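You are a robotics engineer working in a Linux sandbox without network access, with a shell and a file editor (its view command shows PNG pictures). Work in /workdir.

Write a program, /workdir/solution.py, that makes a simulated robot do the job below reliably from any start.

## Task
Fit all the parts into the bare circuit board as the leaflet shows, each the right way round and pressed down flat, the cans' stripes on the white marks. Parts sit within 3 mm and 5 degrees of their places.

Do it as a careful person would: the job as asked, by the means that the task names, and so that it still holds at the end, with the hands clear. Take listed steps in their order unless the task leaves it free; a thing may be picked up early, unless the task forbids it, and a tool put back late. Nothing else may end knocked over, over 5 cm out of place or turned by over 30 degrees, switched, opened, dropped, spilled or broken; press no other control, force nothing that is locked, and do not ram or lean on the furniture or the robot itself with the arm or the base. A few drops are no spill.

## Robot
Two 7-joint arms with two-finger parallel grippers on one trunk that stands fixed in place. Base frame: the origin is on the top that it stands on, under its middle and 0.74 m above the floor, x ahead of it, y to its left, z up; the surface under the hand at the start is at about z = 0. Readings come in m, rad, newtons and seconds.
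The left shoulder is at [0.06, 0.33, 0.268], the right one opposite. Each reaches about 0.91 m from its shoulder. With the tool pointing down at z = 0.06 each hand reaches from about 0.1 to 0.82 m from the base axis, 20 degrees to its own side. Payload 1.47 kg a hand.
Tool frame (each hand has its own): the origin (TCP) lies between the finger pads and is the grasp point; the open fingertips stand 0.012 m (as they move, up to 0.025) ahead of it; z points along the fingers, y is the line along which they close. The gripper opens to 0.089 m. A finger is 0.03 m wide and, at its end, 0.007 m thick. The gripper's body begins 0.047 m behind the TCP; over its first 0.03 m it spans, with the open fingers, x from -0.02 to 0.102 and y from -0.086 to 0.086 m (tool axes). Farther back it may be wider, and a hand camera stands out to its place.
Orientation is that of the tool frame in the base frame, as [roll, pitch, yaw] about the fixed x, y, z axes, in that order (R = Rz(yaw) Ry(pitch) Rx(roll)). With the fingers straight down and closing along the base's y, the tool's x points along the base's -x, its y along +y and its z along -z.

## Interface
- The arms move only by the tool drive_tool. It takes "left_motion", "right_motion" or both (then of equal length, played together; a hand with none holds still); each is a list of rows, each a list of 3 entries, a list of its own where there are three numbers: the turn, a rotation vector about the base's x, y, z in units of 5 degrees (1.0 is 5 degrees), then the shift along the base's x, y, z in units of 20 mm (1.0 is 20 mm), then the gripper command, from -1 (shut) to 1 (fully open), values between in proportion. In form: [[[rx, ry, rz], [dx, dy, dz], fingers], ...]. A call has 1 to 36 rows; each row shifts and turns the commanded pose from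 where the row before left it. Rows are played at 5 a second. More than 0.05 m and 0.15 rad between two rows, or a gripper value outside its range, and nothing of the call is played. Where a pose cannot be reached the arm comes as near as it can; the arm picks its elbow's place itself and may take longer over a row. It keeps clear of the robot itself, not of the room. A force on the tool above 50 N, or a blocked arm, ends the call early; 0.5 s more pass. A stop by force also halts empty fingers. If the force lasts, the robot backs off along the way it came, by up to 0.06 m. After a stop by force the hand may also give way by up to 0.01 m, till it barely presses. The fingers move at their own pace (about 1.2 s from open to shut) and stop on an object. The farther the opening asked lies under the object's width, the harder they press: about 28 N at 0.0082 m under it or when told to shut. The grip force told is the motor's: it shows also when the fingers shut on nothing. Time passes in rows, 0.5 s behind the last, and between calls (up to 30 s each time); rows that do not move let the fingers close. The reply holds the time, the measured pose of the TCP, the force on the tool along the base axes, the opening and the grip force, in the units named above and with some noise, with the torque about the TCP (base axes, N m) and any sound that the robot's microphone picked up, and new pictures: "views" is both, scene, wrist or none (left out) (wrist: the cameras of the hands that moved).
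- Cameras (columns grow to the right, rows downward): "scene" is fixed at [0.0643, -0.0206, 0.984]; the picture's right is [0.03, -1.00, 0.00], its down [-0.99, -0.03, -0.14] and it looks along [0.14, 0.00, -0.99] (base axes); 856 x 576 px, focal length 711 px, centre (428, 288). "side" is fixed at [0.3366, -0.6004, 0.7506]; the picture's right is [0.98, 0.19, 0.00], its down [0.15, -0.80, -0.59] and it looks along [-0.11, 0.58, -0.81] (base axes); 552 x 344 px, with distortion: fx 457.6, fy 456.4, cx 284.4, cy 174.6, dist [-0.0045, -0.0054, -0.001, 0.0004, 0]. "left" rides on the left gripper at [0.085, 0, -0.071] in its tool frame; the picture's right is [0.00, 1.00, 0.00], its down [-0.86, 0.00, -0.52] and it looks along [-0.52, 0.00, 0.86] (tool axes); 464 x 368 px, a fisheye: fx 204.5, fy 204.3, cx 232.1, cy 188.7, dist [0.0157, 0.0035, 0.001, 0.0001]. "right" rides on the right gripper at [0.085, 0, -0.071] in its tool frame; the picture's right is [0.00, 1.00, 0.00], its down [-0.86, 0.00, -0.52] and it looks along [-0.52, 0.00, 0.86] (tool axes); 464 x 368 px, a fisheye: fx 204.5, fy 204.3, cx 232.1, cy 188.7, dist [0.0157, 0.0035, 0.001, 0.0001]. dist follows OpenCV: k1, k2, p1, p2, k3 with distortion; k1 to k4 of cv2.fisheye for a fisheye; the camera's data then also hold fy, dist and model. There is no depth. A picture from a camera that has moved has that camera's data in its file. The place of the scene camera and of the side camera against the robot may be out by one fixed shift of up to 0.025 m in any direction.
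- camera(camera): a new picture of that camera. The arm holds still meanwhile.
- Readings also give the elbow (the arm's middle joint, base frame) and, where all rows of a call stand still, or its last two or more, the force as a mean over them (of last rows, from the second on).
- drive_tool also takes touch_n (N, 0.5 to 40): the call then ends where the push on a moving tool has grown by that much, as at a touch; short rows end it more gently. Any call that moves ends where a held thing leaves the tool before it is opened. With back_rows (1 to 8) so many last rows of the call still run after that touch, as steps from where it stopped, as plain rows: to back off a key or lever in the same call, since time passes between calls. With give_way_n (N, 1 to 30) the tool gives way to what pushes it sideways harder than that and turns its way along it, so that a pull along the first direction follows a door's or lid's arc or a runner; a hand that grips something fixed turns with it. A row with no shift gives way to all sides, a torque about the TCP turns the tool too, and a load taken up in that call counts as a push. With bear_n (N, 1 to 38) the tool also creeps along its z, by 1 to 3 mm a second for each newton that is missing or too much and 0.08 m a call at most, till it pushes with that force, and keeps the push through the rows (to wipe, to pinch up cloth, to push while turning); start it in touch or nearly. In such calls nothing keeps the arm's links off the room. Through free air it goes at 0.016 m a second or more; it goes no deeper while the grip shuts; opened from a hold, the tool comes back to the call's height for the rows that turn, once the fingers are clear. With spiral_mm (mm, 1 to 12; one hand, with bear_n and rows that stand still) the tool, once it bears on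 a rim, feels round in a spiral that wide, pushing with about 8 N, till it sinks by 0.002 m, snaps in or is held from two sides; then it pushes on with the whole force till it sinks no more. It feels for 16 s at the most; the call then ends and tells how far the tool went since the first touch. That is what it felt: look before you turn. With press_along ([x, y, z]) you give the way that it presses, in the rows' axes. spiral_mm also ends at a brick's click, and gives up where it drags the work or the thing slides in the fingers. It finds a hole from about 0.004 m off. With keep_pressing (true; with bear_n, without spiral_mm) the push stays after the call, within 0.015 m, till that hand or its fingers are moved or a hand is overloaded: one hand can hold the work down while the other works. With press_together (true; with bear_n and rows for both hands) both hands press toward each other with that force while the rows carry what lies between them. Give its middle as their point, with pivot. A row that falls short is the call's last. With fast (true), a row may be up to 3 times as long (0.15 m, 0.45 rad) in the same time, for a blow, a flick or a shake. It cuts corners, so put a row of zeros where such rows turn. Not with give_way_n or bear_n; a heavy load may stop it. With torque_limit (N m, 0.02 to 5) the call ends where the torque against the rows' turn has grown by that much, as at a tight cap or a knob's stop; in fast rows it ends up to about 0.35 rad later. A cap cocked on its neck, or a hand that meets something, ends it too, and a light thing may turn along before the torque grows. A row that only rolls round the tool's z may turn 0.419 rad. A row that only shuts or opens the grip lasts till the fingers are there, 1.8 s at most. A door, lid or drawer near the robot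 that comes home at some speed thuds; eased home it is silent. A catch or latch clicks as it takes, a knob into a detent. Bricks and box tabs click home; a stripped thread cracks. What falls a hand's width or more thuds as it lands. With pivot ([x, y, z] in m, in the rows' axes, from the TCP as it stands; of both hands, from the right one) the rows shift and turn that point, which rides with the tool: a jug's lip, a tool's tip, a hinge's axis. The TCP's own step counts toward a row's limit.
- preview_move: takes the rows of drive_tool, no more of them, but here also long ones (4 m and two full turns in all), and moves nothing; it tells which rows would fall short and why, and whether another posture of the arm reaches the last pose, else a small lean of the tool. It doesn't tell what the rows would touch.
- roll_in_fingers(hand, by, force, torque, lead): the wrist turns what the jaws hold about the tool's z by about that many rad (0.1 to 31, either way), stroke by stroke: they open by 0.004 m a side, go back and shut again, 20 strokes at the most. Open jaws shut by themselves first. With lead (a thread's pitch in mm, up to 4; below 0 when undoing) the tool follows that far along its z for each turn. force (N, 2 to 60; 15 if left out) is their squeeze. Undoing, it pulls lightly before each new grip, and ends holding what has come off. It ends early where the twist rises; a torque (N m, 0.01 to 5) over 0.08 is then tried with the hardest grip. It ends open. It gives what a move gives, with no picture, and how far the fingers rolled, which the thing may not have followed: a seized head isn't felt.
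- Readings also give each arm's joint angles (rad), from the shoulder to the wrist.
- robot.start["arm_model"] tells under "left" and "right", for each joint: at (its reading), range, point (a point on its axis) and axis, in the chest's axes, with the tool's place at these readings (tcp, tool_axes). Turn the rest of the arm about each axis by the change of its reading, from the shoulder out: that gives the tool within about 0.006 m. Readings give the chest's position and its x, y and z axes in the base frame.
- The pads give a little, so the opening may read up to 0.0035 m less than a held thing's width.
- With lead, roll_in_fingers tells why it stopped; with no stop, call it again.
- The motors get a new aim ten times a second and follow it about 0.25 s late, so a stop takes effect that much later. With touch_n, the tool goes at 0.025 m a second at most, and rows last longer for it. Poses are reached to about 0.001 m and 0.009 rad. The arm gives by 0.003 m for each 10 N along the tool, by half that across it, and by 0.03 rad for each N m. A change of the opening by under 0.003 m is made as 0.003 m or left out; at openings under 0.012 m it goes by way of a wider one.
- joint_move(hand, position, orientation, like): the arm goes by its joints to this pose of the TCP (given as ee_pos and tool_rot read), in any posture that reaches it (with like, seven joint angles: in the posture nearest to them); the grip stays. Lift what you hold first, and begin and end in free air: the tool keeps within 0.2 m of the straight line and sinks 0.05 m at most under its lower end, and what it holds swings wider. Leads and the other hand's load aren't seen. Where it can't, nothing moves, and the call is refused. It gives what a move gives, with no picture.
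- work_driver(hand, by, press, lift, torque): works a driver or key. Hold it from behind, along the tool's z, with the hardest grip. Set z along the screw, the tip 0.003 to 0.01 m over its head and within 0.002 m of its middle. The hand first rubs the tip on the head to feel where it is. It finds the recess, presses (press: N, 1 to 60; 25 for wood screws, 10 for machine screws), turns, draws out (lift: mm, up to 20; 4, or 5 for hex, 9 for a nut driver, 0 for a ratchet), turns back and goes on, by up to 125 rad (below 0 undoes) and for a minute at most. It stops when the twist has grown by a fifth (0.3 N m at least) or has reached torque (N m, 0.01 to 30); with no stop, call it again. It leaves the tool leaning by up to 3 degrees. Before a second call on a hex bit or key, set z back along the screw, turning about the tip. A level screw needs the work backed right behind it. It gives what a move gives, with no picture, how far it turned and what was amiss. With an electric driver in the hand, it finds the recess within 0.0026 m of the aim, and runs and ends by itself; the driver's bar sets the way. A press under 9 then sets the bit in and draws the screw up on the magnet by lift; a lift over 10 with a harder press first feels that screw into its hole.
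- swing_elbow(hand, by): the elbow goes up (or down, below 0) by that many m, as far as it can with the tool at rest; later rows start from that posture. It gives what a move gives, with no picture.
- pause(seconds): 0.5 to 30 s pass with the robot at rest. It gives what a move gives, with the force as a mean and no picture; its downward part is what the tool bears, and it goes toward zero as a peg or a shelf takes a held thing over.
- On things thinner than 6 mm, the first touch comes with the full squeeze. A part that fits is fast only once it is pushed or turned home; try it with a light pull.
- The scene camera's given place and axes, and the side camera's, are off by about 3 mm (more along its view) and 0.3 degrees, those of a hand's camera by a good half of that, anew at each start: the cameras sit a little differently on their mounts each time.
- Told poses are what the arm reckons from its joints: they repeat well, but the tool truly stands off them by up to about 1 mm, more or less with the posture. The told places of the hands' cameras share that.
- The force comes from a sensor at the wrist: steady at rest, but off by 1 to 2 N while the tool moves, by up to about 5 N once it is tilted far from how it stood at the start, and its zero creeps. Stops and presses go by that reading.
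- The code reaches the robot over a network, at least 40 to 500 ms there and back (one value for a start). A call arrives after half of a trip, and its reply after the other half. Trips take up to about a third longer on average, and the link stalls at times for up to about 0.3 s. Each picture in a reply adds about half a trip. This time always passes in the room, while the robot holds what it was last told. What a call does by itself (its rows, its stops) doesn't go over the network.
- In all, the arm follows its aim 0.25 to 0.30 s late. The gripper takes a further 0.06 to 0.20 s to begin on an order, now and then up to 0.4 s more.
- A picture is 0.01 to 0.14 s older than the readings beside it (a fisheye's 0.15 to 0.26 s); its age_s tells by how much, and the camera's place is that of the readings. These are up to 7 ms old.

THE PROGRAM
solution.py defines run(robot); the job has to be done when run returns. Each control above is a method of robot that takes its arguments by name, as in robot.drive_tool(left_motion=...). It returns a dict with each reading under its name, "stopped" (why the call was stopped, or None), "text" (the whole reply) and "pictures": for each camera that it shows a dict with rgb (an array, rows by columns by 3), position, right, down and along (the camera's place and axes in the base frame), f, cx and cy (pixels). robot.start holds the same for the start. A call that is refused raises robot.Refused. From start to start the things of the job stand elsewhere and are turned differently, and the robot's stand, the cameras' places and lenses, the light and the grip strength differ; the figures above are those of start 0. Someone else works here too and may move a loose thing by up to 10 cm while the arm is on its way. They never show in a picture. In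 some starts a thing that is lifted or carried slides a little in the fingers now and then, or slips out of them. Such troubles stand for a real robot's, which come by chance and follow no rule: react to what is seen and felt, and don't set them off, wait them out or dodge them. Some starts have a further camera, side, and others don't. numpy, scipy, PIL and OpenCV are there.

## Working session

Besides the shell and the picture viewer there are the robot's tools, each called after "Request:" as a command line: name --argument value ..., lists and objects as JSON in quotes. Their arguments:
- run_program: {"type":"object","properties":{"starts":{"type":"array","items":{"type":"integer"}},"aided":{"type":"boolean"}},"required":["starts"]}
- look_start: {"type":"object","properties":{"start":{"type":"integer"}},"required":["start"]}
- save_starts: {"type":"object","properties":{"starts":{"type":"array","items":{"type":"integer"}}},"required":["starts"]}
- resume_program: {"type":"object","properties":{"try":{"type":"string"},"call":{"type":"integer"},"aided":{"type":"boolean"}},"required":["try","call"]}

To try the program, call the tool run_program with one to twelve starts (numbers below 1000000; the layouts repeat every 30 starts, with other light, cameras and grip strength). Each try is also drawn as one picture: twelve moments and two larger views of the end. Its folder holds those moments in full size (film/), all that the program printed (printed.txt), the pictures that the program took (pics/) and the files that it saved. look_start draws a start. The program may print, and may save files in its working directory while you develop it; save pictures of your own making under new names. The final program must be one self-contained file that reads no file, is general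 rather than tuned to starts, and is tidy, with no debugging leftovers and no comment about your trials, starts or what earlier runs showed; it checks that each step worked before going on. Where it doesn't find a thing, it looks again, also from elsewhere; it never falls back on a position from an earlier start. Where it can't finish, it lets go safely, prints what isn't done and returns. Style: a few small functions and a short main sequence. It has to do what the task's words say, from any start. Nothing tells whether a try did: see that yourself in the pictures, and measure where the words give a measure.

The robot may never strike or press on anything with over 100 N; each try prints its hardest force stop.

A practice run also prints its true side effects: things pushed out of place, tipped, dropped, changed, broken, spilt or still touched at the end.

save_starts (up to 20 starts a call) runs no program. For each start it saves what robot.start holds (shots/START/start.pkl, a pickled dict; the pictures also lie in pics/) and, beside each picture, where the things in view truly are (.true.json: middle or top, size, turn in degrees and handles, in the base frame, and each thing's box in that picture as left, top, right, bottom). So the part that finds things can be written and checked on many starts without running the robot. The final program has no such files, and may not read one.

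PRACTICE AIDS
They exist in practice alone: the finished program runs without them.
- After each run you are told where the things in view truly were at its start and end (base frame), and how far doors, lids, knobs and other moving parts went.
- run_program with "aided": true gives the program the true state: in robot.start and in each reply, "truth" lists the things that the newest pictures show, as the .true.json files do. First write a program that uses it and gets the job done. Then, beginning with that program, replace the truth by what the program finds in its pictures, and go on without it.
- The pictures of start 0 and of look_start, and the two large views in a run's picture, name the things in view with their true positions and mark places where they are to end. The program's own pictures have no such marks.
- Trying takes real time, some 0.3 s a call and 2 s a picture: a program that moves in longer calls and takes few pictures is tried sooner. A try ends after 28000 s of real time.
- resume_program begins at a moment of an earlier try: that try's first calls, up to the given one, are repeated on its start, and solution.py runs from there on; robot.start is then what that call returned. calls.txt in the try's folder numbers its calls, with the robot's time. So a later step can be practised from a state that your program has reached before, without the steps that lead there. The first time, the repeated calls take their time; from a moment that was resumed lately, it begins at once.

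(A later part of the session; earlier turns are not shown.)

Request:
run_program --starts '[4,5,6,8]' --aided true

```text
start 4: the program ran to its end; ended at 1921 s after 933 calls; force stops 0; side effects: none; picture: runs/033_start4/film.png
truly, at the start (base frame, m): round buzzer middle [0.198, 0.163, 0.016], turned -90.0 degrees; blue relay middle [0.198, -0.223, 0.019], turned -90.0 degrees; green terminal connector middle [0.198, 0.287, 0.02], turned -90.0 degrees; small transformer middle [0.198, 0.225, 0.02], turned -90.0 degrees; red film capacitor middle [0.198, -0.285, 0.021], turned -90.0 degrees; red film capacitor middle [0.198, -0.347, 0.021], turned -90.0 degrees; orange blade fuse middle [0.26, 0.287, 0.017], turned -90.0 degrees; orange blade fuse middle [0.26, 0.225, 0.017], turned -90.0 degrees; black can capacitor middle [0.322, 0.287, 0.024], turned -90.0 degrees; black can capacitor middle [0.322, 0.225, 0.024], turned -90.0 degrees; black can capacitor middle [0.26, 0.163, 0.024], turned -90.0 degrees; green control card middle [0.259, -0.223, 0.025], turned -90.0 degrees; heat sink middle [0.323, -0.232, 0.03], turned -90.0 degrees; heat sink middle [0.323, -0.338, 0.03], turned -90.0 degrees; copper ring inductor middle [0.26, -0.291, 0.03], turned -90.0 degrees; brown can capacitor middle [0.26, -0.347, 0.031], turned -90.0 degrees
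truly, at the end (base frame, m): round buzzer middle [0.217, -0.004, 0.022], turned 90.0 degrees; blue relay middle [0.207, -0.112, 0.025], turned -90.0 degrees; green terminal connector middle [0.207, 0.054, 0.026], turned 90.0 degrees; small transformer middle [0.207, 0.022, 0.026], turned -90.0 degrees; red film capacitor middle [0.198, -0.285, 0.021], turned -90.0 degrees; red film capacitor middle [0.198, -0.347, 0.021], turned -90.0 degrees; orange blade fuse middle [0.26, 0.287, 0.017], turned -90.0 degrees; orange blade fuse middle [0.26, 0.225, 0.017], turned -90.0 degrees; black can capacitor middle [0.322, 0.287, 0.024], turned -90.0 degrees; black can capacitor middle [0.322, 0.225, 0.024], turned -90.0 degrees; black can capacitor middle [0.26, 0.163, 0.024], turned -90.0 degrees; green control card middle [0.259, -0.223, 0.025], turned -90.0 degrees; heat sink middle [0.323, -0.232, 0.03], turned -90.0 degrees; heat sink middle [0.323, -0.338, 0.03], turned -90.0 degrees; copper ring inductor middle [0.26, -0.291, 0.03], turned -90.0 degrees; brown can capacitor middle [0.26, -0.347, 0.031], turned -90.0 degrees
K1: forced drop
K1: the part has to be laid in the open first
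BZ: forced drop
BZ: the part has to be laid in the open first
BZ: the part was not heard to go home
T2: forced drop
J1: forced drop
tilts {}
K1:1drop,swing BZ:14drop,top T2:1drop J1:2drop cpu 251

start 5: the program ran to its end; ended at 1878 s after 1143 calls; force stops 1, the hardest at 50 N; side effects: none; picture: runs/033_start5/film.png
truly, at the start (base frame, m): round buzzer middle [0.198, 0.163, 0.016], turned -90.0 degrees; blue relay middle [0.198, -0.223, 0.019], turned -90.0 degrees; green terminal connector middle [0.198, 0.287, 0.02], turned -90.0 degrees; small transformer middle [0.198, 0.225, 0.02], turned -90.0 degrees; red film capacitor middle [0.198, -0.285, 0.021], turned -90.0 degrees; red film capacitor middle [0.198, -0.347, 0.021], turned -90.0 degrees; orange blade fuse middle [0.26, 0.287, 0.017], turned -90.0 degrees; orange blade fuse middle [0.26, 0.225, 0.017], turned -90.0 degrees; black can capacitor middle [0.322, 0.287, 0.024], turned -90.0 degrees; black can capacitor middle [0.322, 0.225, 0.024], turned -90.0 degrees; black can capacitor middle [0.26, 0.163, 0.024], turned -90.0 degrees; green control card middle [0.259, -0.223, 0.025], turned -90.0 degrees; heat sink middle [0.323, -0.232, 0.03], turned -90.0 degrees; heat sink middle [0.323, -0.338, 0.03], turned -90.0 degrees; copper ring inductor middle [0.26, -0.291, 0.03], turned -90.0 degrees; brown can capacitor middle [0.26, -0.347, 0.031], turned -90.0 degrees
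truly, at the end (base frame, m): round buzzer middle [0.198, 0.163, 0.016], turned -90.0 degrees; blue relay middle [0.198, -0.223, 0.019], turned -90.0 degrees; green terminal connector middle [0.198, 0.287, 0.02], turned -90.0 degrees; small transformer middle [0.198, 0.225, 0.02], turned -90.0 degrees; red film capacitor middle [0.226, -0.076, 0.027], turned 90.0 degrees; red film capacitor middle [0.198, -0.347, 0.021], turned -90.0 degrees; orange blade fuse middle [0.26, 0.287, 0.017], turned -90.0 degrees; orange blade fuse middle [0.274, 0.12, 0.002], turned -97.0 degrees; black can capacitor middle [0.322, 0.287, 0.024], turned -90.0 degrees; black can capacitor middle [0.322, 0.225, 0.024], turned -90.0 degrees; black can capacitor middle [0.286, 0.022, 0.03], turned -90.0 degrees; green control card middle [0.259, -0.223, 0.025], turned -90.0 degrees; heat sink middle [0.323, -0.232, 0.03], turned -90.0 degrees; heat sink middle [0.323, -0.338, 0.03], turned -90.0 degrees; copper ring inductor middle [0.26, -0.291, 0.03], turned -90.0 degrees; brown can capacitor middle [0.26, -0.347, 0.031], turned -90.0 degrees
C5: forced drop
C5: the part has to be laid in the open first
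F1: forced drop
F1: the fingers did not close on the part as planned
F1: the right hand did not get where it was sent
F1: the fingers did not close on the part as planned
F1: the left hand did not get where it was sent
F1: the fingers did not close on the part as planned
C1: forced drop
C1: the part has to be laid in the open first
tilts {}
C5:1drop,swing F1:0drop C1:2drop cpu 315

start 6: the program crashed; ended at 1151 s after 545 calls; force stops 0; side effects: tht card is still touched; picture: runs/033_start6/film.png
truly, at the start (base frame, m): round buzzer middle [0.198, 0.163, 0.016], turned -90.0 degrees; blue relay middle [0.198, -0.223, 0.019], turned -90.0 degrees; green terminal connector middle [0.198, 0.287, 0.02], turned -90.0 degrees; small transformer middle [0.198, 0.225, 0.02], turned -90.0 degrees; red film capacitor middle [0.198, -0.285, 0.021], turned -90.0 degrees; red film capacitor middle [0.198, -0.347, 0.021], turned -90.0 degrees; orange blade fuse middle [0.26, 0.287, 0.017], turned -90.0 degrees; orange blade fuse middle [0.26, 0.225, 0.017], turned -90.0 degrees; black can capacitor middle [0.322, 0.287, 0.024], turned -90.0 degrees; black can capacitor middle [0.322, 0.225, 0.024], turned -90.0 degrees; black can capacitor middle [0.26, 0.163, 0.024], turned -90.0 degrees; green control card middle [0.259, -0.223, 0.025], turned -90.0 degrees; heat sink middle [0.323, -0.232, 0.03], turned -90.0 degrees; heat sink middle [0.323, -0.338, 0.03], turned -90.0 degrees; copper ring inductor middle [0.26, -0.291, 0.03], turned -90.0 degrees; brown can capacitor middle [0.26, -0.347, 0.031], turned -90.0 degrees
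truly, at the end (base frame, m): round buzzer middle [0.198, 0.163, 0.016], turned -90.0 degrees; blue relay middle [0.198, -0.223, 0.019], turned -90.0 degrees; green terminal connector middle [0.198, 0.287, 0.02], turned -90.0 degrees; small transformer middle [0.198, 0.225, 0.02], turned -90.0 degrees; red film capacitor middle [0.198, -0.285, 0.021], turned -90.0 degrees; red film capacitor middle [0.198, -0.347, 0.021], turned -90.0 degrees; orange blade fuse middle [0.26, 0.287, 0.017], turned -90.0 degrees; orange blade fuse middle [0.26, 0.225, 0.017], turned -90.0 degrees; black can capacitor middle [0.322, 0.287, 0.024], turned -90.0 degrees; black can capacitor middle [0.322, 0.225, 0.024], turned -90.0 degrees; black can capacitor middle [0.26, 0.163, 0.024], turned -90.0 degrees; green control card middle [0.28, 0.081, 0.269], turned 1.0 degrees; heat sink middle [0.323, -0.232, 0.03], turned -90.0 degrees; heat sink middle [0.323, -0.338, 0.03], turned -90.0 degrees; copper ring inductor middle [0.26, -0.291, 0.03], turned -90.0 degrees; brown can capacitor middle [0.26, -0.347, 0.031], turned -90.0 degrees
t,s)
                              ~~~~~~~^^^^^^^^^^^^^^^^^^^^^^^^^^^^^^^^^^^^^^^^^^^^^^
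  File "solution.py", line 1521, in w
    r=f(*a,**k)
  File "solution.py", line 1492, in persist
    step(bench, *arguments)
    ~~~~^^^^^^^^^^^^^^^^^^^
  File "solution.py", line 1481, in fit
    insert(bench, take_lying(bench, site, hand, frame), site, fallen=True)
                  ~~~~~~~~~~^^^^^^^^^^^^^^^^^^^^^^^^^^
  File "solution.py", line 1448, in take_lying
    return best.hand if any(best is option for option in from_top) else hand_over(bench, best.hand, site)
                                                                        ~~~~~~~~~^^^^^^^^^^^^^^^^^^^^^^^^
  File "solution.py", line 1423, in hand_over
    _, _, grip, tools = min(grip_options(bench, [taker], upright_grips(kind, tip), places), key=lambda way: way.cost)
                            ~~~~~~~~~~~~^^^^^^^^^^^^^^^^^^^^^^^^^^^^^^^^^^^^^^^^^^^^^^^^^^
  File "solution.py", line 1055, in grip_options
    cost += sum(tightness(clearance(tool, grip.width, obstacles)) for tool in tools)
            ~~~^^^^^^^^^^^^^^^^^^^^^^^^^^^^^^^^^^^^^^^^^^^^^^^^^^^^^^^^^^^^^^^^^^^^^
  File "solution.py", line 1055, in <genexpr>
    cost += sum(tightness(clearance(tool, grip.width, obstacles)) for tool in tools)
                          ~~~~~~~~~^^^^^^^^^^^^^^^^^^^^^^^^^^^^^
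  File "solution.py", line 1038, in clearance
    return gaps(carried(tool, np.vstack(points)), near).min()
           ~~~~^^^^^^^^^^^^^^^^^^^^^^^^^^^^^^^^^^^^^^^^
  File "solution.py", line 116, in gaps
    return np.min([(carried(inverse(frame), points) @ solid.normals.T - solid.offsets).max(-1)
           ~~~~~~^^^^^^^^^^^^^^^^^^^^^^^^^^^^^^^^^^^^^^^^^^^^^^^^^^^^^^^^^^^^^^^^^^^^^^^^^^^^^
                   for solid, frame in things], axis=0)
                   ^^^^^^^^^^^^^^^^^^^^^^^^^^^^^^^^^^^^
    return _wrapreduction(a, np.minimum, 'min', axis, None, out,
                          keepdims=keepdims, initial=initial, where=where)
    return ufunc.reduce(obj, axis, dtype, out, **passkwargs)
           ~~~~~~~~~~~~^^^^^^^^^^^^^^^^^^^^^^^^^^^^^^^^^^^^^
ValueError: zero-size array to reduction operation minimum which has no identity

start 8: the program crashed; ended at 566 s after 278 calls; force stops 0; side effects: tht can b is still touched; picture: runs/033_start8/film.png
truly, at the start (base frame, m): round buzzer middle [0.198, 0.163, 0.016], turned -90.0 degrees; blue relay middle [0.198, -0.223, 0.019], turned -90.0 degrees; green terminal connector middle [0.198, 0.287, 0.02], turned -90.0 degrees; small transformer middle [0.198, 0.225, 0.02], turned -90.0 degrees; red film capacitor middle [0.198, -0.285, 0.021], turned -90.0 degrees; red film capacitor middle [0.198, -0.347, 0.021], turned -90.0 degrees; orange blade fuse middle [0.26, 0.287, 0.017], turned -90.0 degrees; orange blade fuse middle [0.26, 0.225, 0.017], turned -90.0 degrees; black can capacitor middle [0.322, 0.287, 0.024], turned -90.0 degrees; black can capacitor middle [0.322, 0.225, 0.024], turned -90.0 degrees; black can capacitor middle [0.26, 0.163, 0.024], turned -90.0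 degrees; green control card middle [0.259, -0.223, 0.025], turned -90.0 degrees; heat sink middle [0.323, -0.232, 0.03], turned -90.0 degrees; heat sink middle [0.323, -0.338, 0.03], turned -90.0 degrees; copper ring inductor middle [0.26, -0.291, 0.03], turned -90.0 degrees; brown can capacitor middle [0.26, -0.347, 0.031], turned -90.0 degrees
truly, at the end (base frame, m): round buzzer middle [0.198, 0.163, 0.016], turned -90.0 degrees; blue relay middle [0.198, -0.223, 0.019], turned -90.0 degrees; green terminal connector middle [0.198, 0.287, 0.02], turned -90.0 degrees; small transformer middle [0.198, 0.225, 0.02], turned -90.0 degrees; red film capacitor middle [0.198, -0.285, 0.021], turned -90.0 degrees; red film capacitor middle [0.198, -0.347, 0.021], turned -90.0 degrees; orange blade fuse middle [0.26, 0.287, 0.017], turned -90.0 degrees; orange blade fuse middle [0.26, 0.225, 0.017], turned -90.0 degrees; black can capacitor middle [0.322, 0.287, 0.024], turned -90.0 degrees; black can capacitor middle [0.279, 0.082, 0.272], turned 90.0 degrees; black can capacitor middle [0.26, 0.163, 0.024], turned -90.0 degrees; green control card middle [0.259, -0.223, 0.025], turned -90.0 degrees; heat sink middle [0.323, -0.232, 0.03], turned -90.0 degrees; heat sink middle [0.323, -0.338, 0.03], turned -90.0 degrees; copper ring inductor middle [0.26, -0.291, 0.03], turned -90.0 degrees; brown can capacitor middle [0.26, -0.347, 0.031], turned -90.0 degrees
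t,s)
                              ~~~~~~~^^^^^^^^^^^^^^^^^^^^^^^^^^^^^^^^^^^^^^^^^^^^^^
  File "solution.py", line 1521, in w
    r=f(*a,**k)
  File "solution.py", line 1492, in persist
    step(bench, *arguments)
    ~~~~^^^^^^^^^^^^^^^^^^^
  File "solution.py", line 1481, in fit
    insert(bench, take_lying(bench, site, hand, frame), site, fallen=True)
                  ~~~~~~~~~~^^^^^^^^^^^^^^^^^^^^^^^^^^
  File "solution.py", line 1448, in take_lying
    return best.hand if any(best is option for option in from_top) else hand_over(bench, best.hand, site)
                                                                        ~~~~~~~~~^^^^^^^^^^^^^^^^^^^^^^^^
  File "solution.py", line 1423, in hand_over
    _, _, grip, tools = min(grip_options(bench, [taker], upright_grips(kind, tip), places), key=lambda way: way.cost)
                            ~~~~~~~~~~~~^^^^^^^^^^^^^^^^^^^^^^^^^^^^^^^^^^^^^^^^^^^^^^^^^^
  File "solution.py", line 1055, in grip_options
    cost += sum(tightness(clearance(tool, grip.width, obstacles)) for tool in tools)
            ~~~^^^^^^^^^^^^^^^^^^^^^^^^^^^^^^^^^^^^^^^^^^^^^^^^^^^^^^^^^^^^^^^^^^^^^
  File "solution.py", line 1055, in <genexpr>
    cost += sum(tightness(clearance(tool, grip.width, obstacles)) for tool in tools)
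                          ~~~~~~~~~^^^^^^^^^^^^^^^^^^^^^^^^^^^^^
  File "solution.py", line 1038, in clearance
    return gaps(carried(tool, np.vstack(points)), near).min()
           ~~~~^^^^^^^^^^^^^^^^^^^^^^^^^^^^^^^^^^^^^^^^
  File "solution.py", line 116, in gaps
    return np.min([(carried(inverse(frame), points) @ solid.normals.T - solid.offsets).max(-1)
           ~~~~~~^^^^^^^^^^^^^^^^^^^^^^^^^^^^^^^^^^^^^^^^^^^^^^^^^^^^^^^^^^^^^^^^^^^^^^^^^^^^^
                   for solid, frame in things], axis=0)
                   ^^^^^^^^^^^^^^^^^^^^^^^^^^^^^^^^^^^^
    return _wrapreduction(a, np.minimum, 'min', axis, None, out,
                          keepdims=keepdims, initial=initial, where=where)
    return ufunc.reduce(obj, axis, dtype, out, **passkwargs)
           ~~~~~~~~~~~~^^^^^^^^^^^^^^^^^^^^^^^^^^^^^^^^^^^^^
ValueError: zero-size array to reduction operation minimum which has no identity
```

```bash
cd /workdir && cut -c1-230 runs/033_start4/trace.txt | grep -v '^\[.*PREVIEW' | head -120
```

```text
[   0] ===== survey call 0
[  34] cal right [244.8 -29.5  20.3][-0.   0.1  0.1] [ 86.4   2.8 -75.3]
[ 102] cal left [245.2 -30.6  20.4][-0.  -0.1 -0.1] [ 85.3  -0.4 -70.9]
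[ 129] ===== K1 call 78
[ 129] choose left [(0.13, 'l', 256, 19, '*'), (0.17, 'l', 76, 19), (0.23, 'l', 166, 15)] 0.13
[ 153] confirm [ 198.2 -223.3   14.4][ 0.   0.  -0.1] -> [ 198.  -223.4   14.4][-0.   0.  -0.1]
[ 164] closed 19.0 18.9 [0.  0.  0.3] [0.5 0.1 0.2]
[ 167] heard: thud
[ 167] DROPPED at [ 206.9 -111.4  130.8]
[ 167] TROUBLE forced drop [] ['persist', 'fit', 'insert', 'catches', 'approach', '_drop_travel']
[ 191] spots [[217.0, -176.0, 9.0]]
[ 203] TROUBLE the left hand did not get where it was sent [('[18.  57.5 39.9][0.3 0.1 5.2]', array([ 217.3, -176. ,   90. ]), 35, array([ 3.1, -0.9, -1.6,  2.1, -1. ,  1.3, -1.8]), ['left hand out of reach, approached as far as t
[ 208] swung left [ 0.9  0.2  0.4  1.8 -0.1  1.2 -2.5]
[ 242] lying 6 0.96 (array([ 217.5, -175.5,    7.7]), 'z', array([ 99.1, -13.5,   0. ]), 'x', array([-13.5, -99.1,   0. ])) [('blue relay', -98.0, 90, [214.0, -175.0, 8.0])]
[ 242] choose left [(1.36, 'l', 155, 22, '*'), (1.46, 'r', 143, 22), (1.47, 'r', 143, 22)] 1.36
[ 284] closed 21.6 21.6 [0.5 0.  0.6] [0.3 0.4 0.2]
[ 285] TROUBLE the part has to be laid in the open first [] ['_run', 'persist', 'fit', 'take_lying']
[ 285] choose left [(0.0, 'l', 59, 22, '*'), (0.0, 'l', 150, 22), (0.0, 'l', 241, 22)] 0.0
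[ 301] laid [249.5  11.9 131.1]
[ 324] spots [[244.0, 3.0, 25.0]]
[ 371] lying 6 0.96 (array([245.8,   9.7,  27.5]), 'z', array([   0., -100.,    0.]), 'x', array([-100.,   -0.,   -0.])) [('blue relay', 180.0, 90, [246.0, 12.0, 28.0])]
[ 371] choose right [(0.3, 'r', 152, 19, '*'), (0.45, 'r', 152, 19), (0.46, 'l', 329, 19)] 0.3
[ 412] closed 19.0 18.9 [0.1 0.  0.1] [ 0.3  0.5 -0.5]
[ 446] held [ 0.8 -0.8  0.6][-0.6 -1.   1.5] [('blue relay', 0.0, 45, [279.0, 23.0, 166.0])]
[ 460] closed 19.0 19.2 [-0.1  0.   0.6] [0.  0.8 0.1]
[ 497]  press 6  [-0.3 -0.4  5.1][-0.1  0.   0. ] 12.6/-1 10.6/-0 8.1/-1 6.8/2 5.8/4 5.1/8
[ 499]   caught [-0.2  0.9 -0.2] [ 0.9 -6.4 -1.3]
[ 505]  press 21  [-0.  -0.3  2.7][-0.2  0.  -0. ] 4.9/10 4.5/13 3.7/16 3.2/18 2.7/21
[ 506]  press 39 SNAP [-0.1 -0.3 -0.1][-0.6  0.  -0. ] -0.1/19
[ 512] ===== BZ call 240
[ 517] choose right [(0.07, 'r', 74, 12, '*'), (0.1, 'l', 50, 12), (0.31, 'r', 254, 12)] 0.07
[ 526] confirm [198.8 162.6  14.4][ 0.   0.  -0.1] -> [197.1 163.4  14.3][ 0.  -0.   0.1]
[ 537] closed 12.0 12.1 [0.2 0.  0.5] [ 0.3  0.3 -0.3]
[ 541] DROPPED at [216.7  -3.8 130.2]
[ 541] TROUBLE forced drop [] ['persist', 'fit', 'insert', 'catches', 'approach', '_drop_travel']
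[ 559] spots [[233.0, 56.0, 25.0], [484.0, 109.0, 4.0]]
[ 603] lying 6 1.27 (array([232.5,  56. ,  25.9]), 'z', array([-79.6,  60.5,  -0. ]), 'x', array([-58. , -76.4,  28.4])) [('round buzzer', 53.0, 90, [235.0, 54.0, 26.0])]
[ 603] choose right [(1.45, 'r', 283, 12, '*'), (1.45, 'r', 103, 12), (1.46, 'l', 200, 12)] 1.45
[ 644] closed 12.0 11.6 [-0.4  0.   0.8] [ 0.1  0.  -0.5]
[ 645] TROUBLE the part has to be laid in the open first [] ['_run', 'persist', 'fit', 'take_lying']
[ 645] choose right [(0.42, 'r', 60, 12, '*'), (0.42, 'r', 243, 12), (0.42, 'r', 151, 12)] 0.42
[ 666] laid [253.6  10.1 130.3]
[ 690] spots [[238.0, 16.0, 22.0]]
[ 735] lying 6 1.10 (array([241.6,  10.6,  25.9]), 'z', array([100. ,  -0.3,   0. ]), 'x', array([ 0.3, 95.9, 28.4])) [('round buzzer', -90.0, 90, [239.0, 10.0, 26.0])]
[ 735] choose right [(0.33, 'r', 64, 12, '*'), (0.34, 'l', 62, 12), (0.47, 'r', 64, 12)] 0.33
[ 781] closed 12.0 11.6 [-0.   0.  -0.1] [ 0.3  0.3 -0.3]
[ 819] held [-0.1  0.7  0.5][ 3.5 -0.1  4.7] [('round buzzer', 10.0, 45, [280.0, 23.0, 164.0])]
[ 828] closed 12.0 12.1 [0.2 0.  0.6] [-0.7  0.   0. ]
[ 867]  press 6  [ 0.2 -0.1  6.3][-0.   0.1 -0.1] 12.0/0 9.5/-0 7.2/1 6.3/6
[ 870]   free [-0.5  4.8  0.5] [ 1.7 -0.5 -4.3]
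[ 876]  press 6  [-0.4  0.5  6.8][-0.1 -0.2 -0.1] 10.3/-0 8.1/0 6.9/3 6.8/6
[ 879]   free [-0.7  5.1  1.1] [-0.  -0.1 -1.2]
[ 887]  press 6  [ 0.4 -0.1  5.2][ -0.   -0.1 -12.2] 10.1/-0 7.8/0 5.5/-0 5.2/5 5.2/12
[ 890]   caught [0.  1.  0.1] [ 2.  -7.7 -1.1]
[ 893]  press 15  [ 2.2 -0.   4.5][ -0.1  -0.3 -12. ] 5.2/10 4.8/13 4.5/16
[ 901]  press 6  [0.6 0.2 4.6][ 0.3 -0.3 11.4] 8.6/-0 6.7/-1 4.8/1 4.6/8
[ 903]   free [-1.2  4.3  0. ] [ 0.3 -0.9 -2.3]
[ 911]  press 6  [-0.1 -0.8  4.2][ 0.1  0.2 -0.1] 9.0/0 6.8/-0 4.6/-0 4.2/5 4.2/9
[ 914]   free [-0.7  3.6 -0.1] [ 0.7 -1.6 -3.2]
[ 922]  press 6  [ 0.8 -0.1  3.4][ -0.1  -0.2 -24. ] 8.4/-0 6.2/0 3.7/0 3.7/5 3.4/11
[ 925]   free [-1.   4.3  0. ] [ 0.6 -2.2 -3.5]
[ 933]  press 6  [-0.1 -0.4  3.2][ 0.1 -0.  23.9] 7.0/-0 5.2/-0 3.2/1 3.2/8
[ 935]   free [-0.9  4.2  0.4] [ 0.3 -1.3 -2.5]
[ 943]  press 6  [ 0.1 -0.1  2.7][ 0.1 -0.  11.8] 7.2/-0 5.0/0 2.9/-0 2.8/5 2.7/12
[ 946]   free [-0.5  3.   0.1] [ 0.4 -1.8 -3.6]
[ 954]  press 6  [0.6 0.7 2.3][ 0.1 -0.1 -0.1] 7.4/-0 4.8/-0 2.7/0 2.3/4 2.3/10
[ 957]   free [-1.   3.6  0.2] [ 0.2 -2.  -3.1]
[ 965]  press 6  [ 0.2 -0.4  1.4][  0.1   0.3 -24.3] 6.4/-0 4.3/0 1.7/-0 1.6/5 1.4/9
[ 968]  press 17  [ 2.5 -1.3 -0.4][ -0.2  -0.1 -23.9] 0.6/11 -0.3/13 -0.4/17
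[ 973]  press 39  [ 2.1 -0.3 -4.7][  0.3  -0.2 -23.8] -0.5/20 -1.0/23 -2.9/24 -4.7/27
[ 975]   caught [-0.5  0.  -0. ] [  6.2  -4.3 -14.9]
[1000]  press 39  top 9.6/0 7.4/-0 4.4/0 2.9/-0 1.1/1 1.0/6 0.9/11 0.8/16 0.6/22 0.5/27 0.5/31 0.5/34 0.5/38 0.4/44
[1002] TROUBLE the part was not heard to go home [] ['_run', 'persist', 'fit', 'insert']
[1020] spots [[222.0, -9.0, 25.0]]
[1073] lying 6 -1.38 (array([234.6,  22.6,  19.7]), 'z', array([-30. , -90.9, -29.1]), 'x', array([-95.1,  26. ,  16.9])) []
[1193] spots [[179.0, -80.0, 24.0]]
[1242] lying 6 1.04 (array([180.1, -81.3,  25.8]), 'z', array([ 31.6, -94.9,  -0. ]), 'x', array([-78.2, -26.1, -56.6])) [('round buzzer', 17.0, 90, [179.0, -78.0, 26.0])]
[1280] choose right [(0.32, 'r', 138, 12, '*'), (0.46, 'r', 138, 12), (0.46, 'l', 2, 12)] 0.32
[1294] closed 12.0 12.1 [-0.6  0.   0.6] [ 0.4 -0.1 -0.5]
[1329] held [ 0.4 -0.9  1. ][-2.4  1.9 10.5] [('round buzzer', -150.0, 45, [281.0, 25.0, 164.0])]
[1341] closed 12.0 12.1 [-0.   0.   0.1] [ 0.7 -0.3 -0.1]
[1379]  press 6  [-0.   0.2  7.8][-0.1 -0.2  0.2] 12.3/0 10.0/0 7.8/1 7.8/6
[1382]   free [0.7 6.2 1.4] [-0.5 -0.4  0. ]
[1390]  press 6  [ 0.7 -1.   6.4][-0.1  0.1 -0.2] 12.1/0 9.7/0 7.6/2 7.0/6 6.4/8
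[1392]   caught [ 0.1  2.  -0.1] [ 1.6 -4.6 -3.4]
[1394]  press 15  [0.9 1.3 6.3][0.1 0.  0.1] 6.3/12 6.3/16
[1403]  press 6  [0.2 0.1 6. ][ -0.   -0.2 -11.8] 11.0/0 8.6/1 6.7/0 6.0/5 6.0/11
[1406]   free [0.1 4.  0. ] [ 0.2 -1.7 -2.7]
[1414]  press 6  [ 0.6 -0.9  6.1][-0.3 -0.5 11.9] 11.0/0 8.3/0 6.5/1 6.1/4 6.1/8
[1417]   caught [-0.4  1.6  0.7] [-0.4 -3.7 -2. ]
[1420]  press 17 SNAP [0.5 0.2 0.4][-0.3 -0.  11.9] 3.6/6 2.0/6 0.4/8
[1420]  press 39 SNAP [0.5 0.2 0.4][-0.3 -0.  11.9] 
[1426] ===== T2 call 716
[1431] choose right [(0.09, 'r', 256, 19, '*'), (0.1, 'r', 256, 19), (0.13, 'r', 256, 19)] 0.09
[1445] confirm [198.9 224.9  14.4][ 0.   0.  -0.1] -> [198.  225.3  14.3][ 0.  -0.   0.1]
[1456] closed 19.0 18.9 [-0.5  0.  -0.2] [ 0.1  0.5 -0.8]
[1461] DROPPED at [208.   22.3 129.8]
[1461] TROUBLE forced drop [] ['persist', 'fit', 'insert', 'catches', 'approach', '_drop_travel']
[1484] spots [[203.0, 35.0, 30.0]]
[1526] lying 6 0.65 (array([203. ,  34.5,  29.2]), 'z', array([-80.3, -59.6,  -0. ]), 'x', array([   0.,   -0., -100.])) [('small transf', -86.0, 90, [206.0, 36.0, 30.0])]
[1526] choose right [(0.31, 'r', 211, 16, '*'), (0.32, 'l', 278, 16), (0.46, 'r', 211, 16)] 0.31
[1564] closed 16.0 16.0 [-0.4  0.   0.2] [-0.3  0.1 -0.9]
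[1598] held [-0.8 -0.8 -0.2][-1.4  0.2  1.7] [('small transf', 90.0, 45, [280.0, 22.0, 166.0])]
[1609] closed 19.0 19.2 [ 0.8  0.  -0.4] [ 0.6 -0.3 -0.1]
[1650]  press 6  [ 0.1 -0.1  4.6][-0.  -0.3  0.1] 11.4/-0 9.4/0 7.1/1 5.3/4 4.6/8
[1652]   caught [0.  0.9 0.2] [ 1.5 -7.6  0.5]
[1656]  press 21 SNAP [ 0.2  0.  -0.1][-0.1  0.  -0.1] 3.2/6 1.4/6 -0.1/7
[1656]  press 39 SNAP [ 0.2  0.  -0.1][-0.1  0.  -0.1] 
[1661] ===== J1 call 819
[1670] choose right [(0.59, 'r', 257, 16, '*'), (0.62, 'r', 257, 16), (0.88, 'l', 197, 16)] 0.59
[1684] confirm [198.3 287.4  14.4][ 0.   0.  -0.1] -> [198.  287.1  14.3][-0.   0.   0.1]
[1695] closed 16.0 16.0 [0.6 0.  0.5] [-0.2  0.4 -1.1]
[1698] DROPPED at [203.1 131.8 130.8]
[1698] TROUBLE forced drop [] ['persist', 'fit', 'insert', 'catches', 'approach', '_drop_travel']
[1722] spots [[219.0, 218.0, 19.0]]
[1767] lying 6 1.38 (array([218.8, 217.7,  19.5]), 'z', array([100. ,   0.5,  -1. ]), 'x', array([ -0.5, 100. ,  -0. ])) [('green termin', -90.0, 90, [216.0, 217.0, 20.0])]
[1767] choose right [(0.36, 'r', 75, 16, '*'), (0.49, 'r', 75, 16), (0.57, 'l', 38, 16)] 0.36
[1813] closed 16.0 16.0 [-0.6  0.   0.1] [ 0.3  0.6 -1. ]
[1852] held [-0.9  1.  -0.3][0.6 1.6 1.3] [('green termin', 0.0, 44, [280.0, 24.0, 165.0])]
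[1864] closed 12.0 12.4 [-0.4  0.  -0. ] [ 0.5  0.3 -0.1]
```

```bash
cd /workdir && cut -c1-330 runs/033_start5/trace.txt | head -90
```

```text
[   0] ===== survey call 0
[  28] cal right [244.8 -30.1  20.2][-0.1  0.1  0.1] [ 85.4   1.2 -73. ]
[  82] cal left [245.1 -30.8  19.1][-0.1  0.1 -0.3] [ 84.4   0.1 -69.4]
[ 103] ===== C5 call 78
[ 103] choose left [(0.06, 'l', 257, 25, '*'), (0.09, 'l', 257, 25), (0.12, 'l', 257, 25)] 0.06
[ 130] confirm [ 197.8 -285.    13.1][ 0.   0.  -0.3] -> [ 197.8 -286.1   13.1][ 0.  -0.  -0.3]
[ 139] closed 24.8 26.0 [-0.6  0.   0.2] [0.2 0.1 0.1]
[ 142] heard: thud
[ 142] DROPPED at [ 221.7 -111.4  130.1]
[ 142] TROUBLE forced drop [] ['persist', 'fit', 'insert', 'catches', 'approach', '_drop_travel']
[ 163] spots [[211.0, -212.0, 23.0]]
[ 174] TROUBLE the left hand did not get where it was sent [('[27.5 93.  40.1][-0.   0.3  7.8]', array([ 211.4, -212.5,   90. ]), 35, array([ 3.1, -0.9, -1.6,  2.1, -1. ,  1.2, -1.8]), ['left hand out of reach, approached as far as the arm can: row 2 (row 2: joint 1 at its end (1 is at the shoulder); short by 0.023 m and 0.035 r
[ 178] swung left [ 0.9  0.3  0.4  1.7 -0.1  1.2 -2.4]
[ 205] lying 6 1.30 (array([ 212.1, -212.2,   23. ]), 'z', array([   0.,   -0., -100.]), 'x', array([ 26.6, -96.4,   0. ])) [('blue relay', -90.0, 0, [198.0, -223.0, 19.0]), ('red film cap', 106.0, 180, [212.0, -211.0, 27.0])]
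[ 205] choose left [(1.32, 'l', 269, 25, '*'), (1.37, 'l', 269, 25), (1.38, 'l', 269, 25)] 1.32
[ 243] closed 24.8 26.0 [-0.4  0.   0.2] [0.2 0.2 0.6]
[ 244] TROUBLE the part has to be laid in the open first [] ['_run', 'persist', 'fit', 'take_lying']
[ 244] PREVIEW left hand would fall short: row 4, 5 (row 4: the arm would meet the robot's body; short by 0.0 m and 0.663 rad; no clear posture reaches the last pose from here; it does with the tool turned by [0.14, 0.0, 0.227] rad about the base axes)
[ 244] PREVIEW left hand would fall short: row 4, 5 (row 4: the arm would meet the robot's body; short by 0.0 m and 0.646 rad; no clear posture reaches the last pose from here; it does with the tool turned by [0.14, 0.0, 0.227] rad about the base axes)
[ 244] PREVIEW left hand would fall short: row 4, 5 (row 4: the arm would meet the robot's body; short by 0.0 m and 0.489 rad; another posture of the arm reaches the last pose)
[ 244] PREVIEW left hand would fall short: row 4 (row 4: the arm is stretched; short by 0.001 m and 0.175 rad; another posture of the arm reaches the last pose)
[ 244] PREVIEW left hand would fall short: row 4, 5 (row 4: the arm is stretched; short by 0.0 m and 0.367 rad; another posture of the arm reaches the last pose)
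[ 244] PREVIEW left hand would fall short: row 4, 5 (row 4: the arm is stretched; short by 0.001 m and 0.541 rad; another posture of the arm reaches the last pose)
[ 244] choose left [(0.7, 'l', 242, 26), (0.7, 'l', 245, 26), (0.7, 'l', 247, 26)] 0.9
[ 255] STOPPED 147 stopped in row 9 (left hand): the force on the tool changed by as much as was asked; the commanded pose now lies on the row's line, as far along as th
[ 259] laid [170.6   9.5 130. ]
[ 288] spots [[235.0, 8.0, 23.0]]
[ 327] lying 6 -0.14 (array([280.8, -23.6,  34.4]), 'z', array([10.4, 99.5, -0. ]), 'x', array([  0.,  -0., 100.])) []
[ 424] spots [[297.0, -28.0, 22.0], [297.0, -27.0, 22.0], [302.0, -26.0, 12.0]]
[ 458] lying 6 1.64 (array([294.8, -26.2,  25.2]), 'z', array([ 99.4, -10.9,   0. ]), 'x', array([-10.9, -99.4,   0. ])) [('red film cap', 83.0, 90, [292.0, -26.0, 26.0])]
[ 458] choose right [(0.3, 'r', 61, 25, '*'), (0.31, 'l', 52, 25), (0.45, 'r', 61, 25)] 0.3
[ 497] closed 24.8 26.0 [-0.4  0.  -0.1] [-0.5  1.1  0. ]
[ 529] held [ 0.6 -1.2 -0.9][-0.  -0.1  0. ] [('red film cap', 180.0, 45, [280.0, 26.0, 165.0])]
[ 542] closed 24.8 26.0 [ 0.3  0.  -0.2] [-1.   1.2  1.2]
[ 573]  press 6  [ 0.7 -0.6  5.6][-0.2 -0.1 -0. ] 10.6/0 8.1/0 7.2/2 6.1/5 5.6/8
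[ 575]   caught [-0.2  1.1 -0.4] [ 2.9 -4.2 -4. ]
[ 579]  press 21  [ 0.5 -0.6  3.3][-0.3 -0.4  0.1] 5.2/10 4.7/13 4.7/18 3.8/20 3.3/23
[ 580]  press 39 SNAP [ 0.6 -0.4  0. ][-0.4 -0.1 -0.1] 0.0/18
[ 585] ===== F1 call 347
[ 590] choose right [(0.01, 'r', 70, 19, '*'), (0.04, 'r', 70, 19), (0.06, 'r', 250, 19)] 0.01
[ 598] confirm [260.2 224.3  13.1][ 0.   0.  -0.3] -> [260.  224.9  14.2][-0.   0.   0.1]
[ 607] closed 19.0 19.2 [-0.5  0.  -0. ] [-0.4  1.2 -0.2]
[ 611] DROPPED at [278.5  53.4 129.5]
[ 611] TROUBLE forced drop [] ['persist', 'fit', 'insert', 'catches', 'approach', '_drop_travel']
[ 626] spots [[297.0, 119.0, 3.0]]
[ 661] lying 6 0.39 (array([296.6, 118.2,   2.2]), 'z', array([ 99. , -13.1,   5. ]), 'x', array([13.2, 99.1, -0. ])) [('orange blade', -96.0, 87, [293.0, 119.0, 2.0])]
[ 758] spots [[296.0, 118.0, 2.0]]
[ 780] choose right [(1.63, 'r', 152, 21, '*'), (1.65, 'r', 160, 19), (1.69, 'r', 152, 21)] 1.63
[ 793] STOPPED 481 stopped in row 1 (right hand): the force on the tool passed its limit at 50 N (the readings are from after the stop); the commanded pose is now the me
[ 795] TROUBLE the fingers did not close on the part as planned [] ['persist', 'fit', 'take_lying', 'pick_up', 'close_on']
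[ 818] spots [[474.0, -149.0, -2.0]]
[ 931] spots [[290.0, 117.0, 1.0]]
[ 968] lying 6 0.41 (array([290.4, 117.9,   2.1]), 'z', array([ 98.9, -14.2,   5. ]), 'x', array([-14.2, -99. ,   0. ])) [('orange blade', -98.0, 87, [287.0, 119.0, 2.0])]
[ 968] choose right [(1.63, 'r', 153, 21, '*'), (1.64, 'r', 161, 19), (1.69, 'r', 153, 21)] 1.63
[1009] STOPPED 618 stopped in row 6 (right hand): the force on the tool changed by as much as was asked; the commanded pose now lies on the row's line, as far along as t
[1009] TROUBLE the right hand did not get where it was sent [('[0.8 0.  5.2][ 0.1 -0.  -0.1]', array([287.7, 114.9,  33.2]), 153, array([ 2. ,  0.6, -0.9,  2.1,  0.7,  0.8, -1. ]), ["right joints allow a turn about the tool's z of: [3.316, -3.316]", 'stops so far: 1, the hardest at 50 N', "stopped in row 6 (right hand): the forc
[1026] spots [[291.0, 118.0, -1.0]]
[1062] lying 6 0.35 (array([290.3, 117.8,   2. ]), 'z', array([ 98.9, -14.2,   5. ]), 'x', array([14.2, 99. , -0. ])) [('orange blade', -98.0, 87, [287.0, 119.0, 2.0])]
[1158] spots [[291.0, 118.0, 0.0]]
[1182] choose right [(1.64, 'r', 153, 21), (1.65, 'r', 161, 19), (1.7, 'r', 153, 21)] 1.71
[1196] STOPPED 739 stopped in row 1 (right hand): the held thing left the tool; the commanded pose is now the measured one
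[1197] TROUBLE the fingers did not close on the part as planned [] ['persist', 'fit', 'take_lying', 'pick_up', 'close_on']
[1215] spots [[285.0, 119.0, 0.0]]
[1251] lying 6 0.44 (array([284.2, 119.1,   2. ]), 'z', array([-69.1,   7.4, -71.9]), 'x', array([10.6, 99.4,  0. ])) [('orange blade', -97.0, 87, [281.0, 120.0, 2.0])]
[1346] spots [[284.0, 118.0, 2.0]]
[1346] choose left [(1.88, 'r', 153, 17), (1.94, 'r', 153, 17), (2.0, 'r', 153, 16)] 2.02
[1385] STOPPED 858 stopped in row 6 (left hand): the force on the tool changed by as much as was asked; the commanded pose now lies on the row's line, as far along as th
[1385] TROUBLE the left hand did not get where it was sent [('[0.7 0.  5.1][ 0.1 -0.1 -0.2]', array([287.6, 115.1,  34.4]), 133, array([ 1.3, -0.1, -0.5,  2.8, -0.1,  0.4, -0.7]), ["left joints allow a turn about the tool's z of: [2.967, -3.84]", 'stops so far: 1, the hardest at 50 N', "stopped in row 6 (left hand): the force on
[1404] spots []
[1490] spots [[284.0, 118.0, 5.0]]
[1525] lying 6 0.31 (array([284.5, 118.8,   1.9]), 'z', array([ 99.1, -12.7,   5. ]), 'x', array([12.7, 99.2, -0. ])) [('orange blade', -97.0, 87, [281.0, 120.0, 2.0])]
[1525] choose right [(1.66, 'r', 161, 19, '*'), (1.69, 'r', 153, 21), (1.72, 'r', 161, 19)] 1.66
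[1564] STOPPED 976 stopped in row 5 (right hand): the force on the tool changed by as much as was asked; the commanded pose now lies on the row's line, as far along as t
[1567] TROUBLE the fingers did not close on the part as planned [] ['persist', 'fit', 'take_lying', 'pick_up', 'close_on']
[1567] ===== C1 call 978
[1569] choose right [(0.0, 'r', 68, 16, '*'), (0.01, 'l', 40, 16), (0.03, 'r', 68, 16)] 0.0
[1576] confirm [259.6 162.5  13.1][ 0.   0.  -0.3] -> [259.5 162.9  14.2][-0.  -0.   0.1]
[1585] closed 16.0 16.0 [-0.4  0.  -0. ] [-1.5  1.8 -1.5]
[1589] DROPPED at [284.   22.3 130. ]
[1589] TROUBLE forced drop [] ['persist', 'fit', 'insert', 'likely_turns', 'check_roll', '_drop_travel']
[1603] spots [[342.0, 26.0, 5.0]]
[1639] lying 6 1.75 (array([341.5,  25.6,   7.5]), 'z', array([-81.8,  57.5,   0. ]), 'x', array([-35. , -49.8,  79.3])) [('black can ca', -125.0, 90, [345.0, 24.0, 8.0])]
[1639] choose right [(1.0, 'r', 87, 16, '*'), (1.06, 'r', 86, 16), (1.12, 'r', 86, 16)] 1.0
[1677] closed 16.1 15.5 [-0.1  0.   0.3] [-1.8  1.7 -1.4]
[1678] TROUBLE the part has to be laid in the open first [] ['_run', 'persist', 'fit', 'take_lying']
[1678] choose right [(0.0, 'r', 61, 16, '*'), (0.0, 'r', 241, 16), (0.0, 'r', 151, 16)] 0.0
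[1688] STOPPED 1038 stopped in row 9 (right hand): the force on the tool changed by as much as was asked; the commanded pose now lies on the row's line, as far along as t
[1691] laid [244.8  11.  130.2]
[1714] spots [[244.0, 18.0, 26.0]]
[1750] lying 6 1.37 (array([245.2,  10.1,  27.3]), 'z', array([-100. ,    1.1,    0. ]), 'x', array([ -0.7, -60.9, -79.3])) [('black can ca', -90.0, 90, [248.0, 10.0, 28.0])]
```

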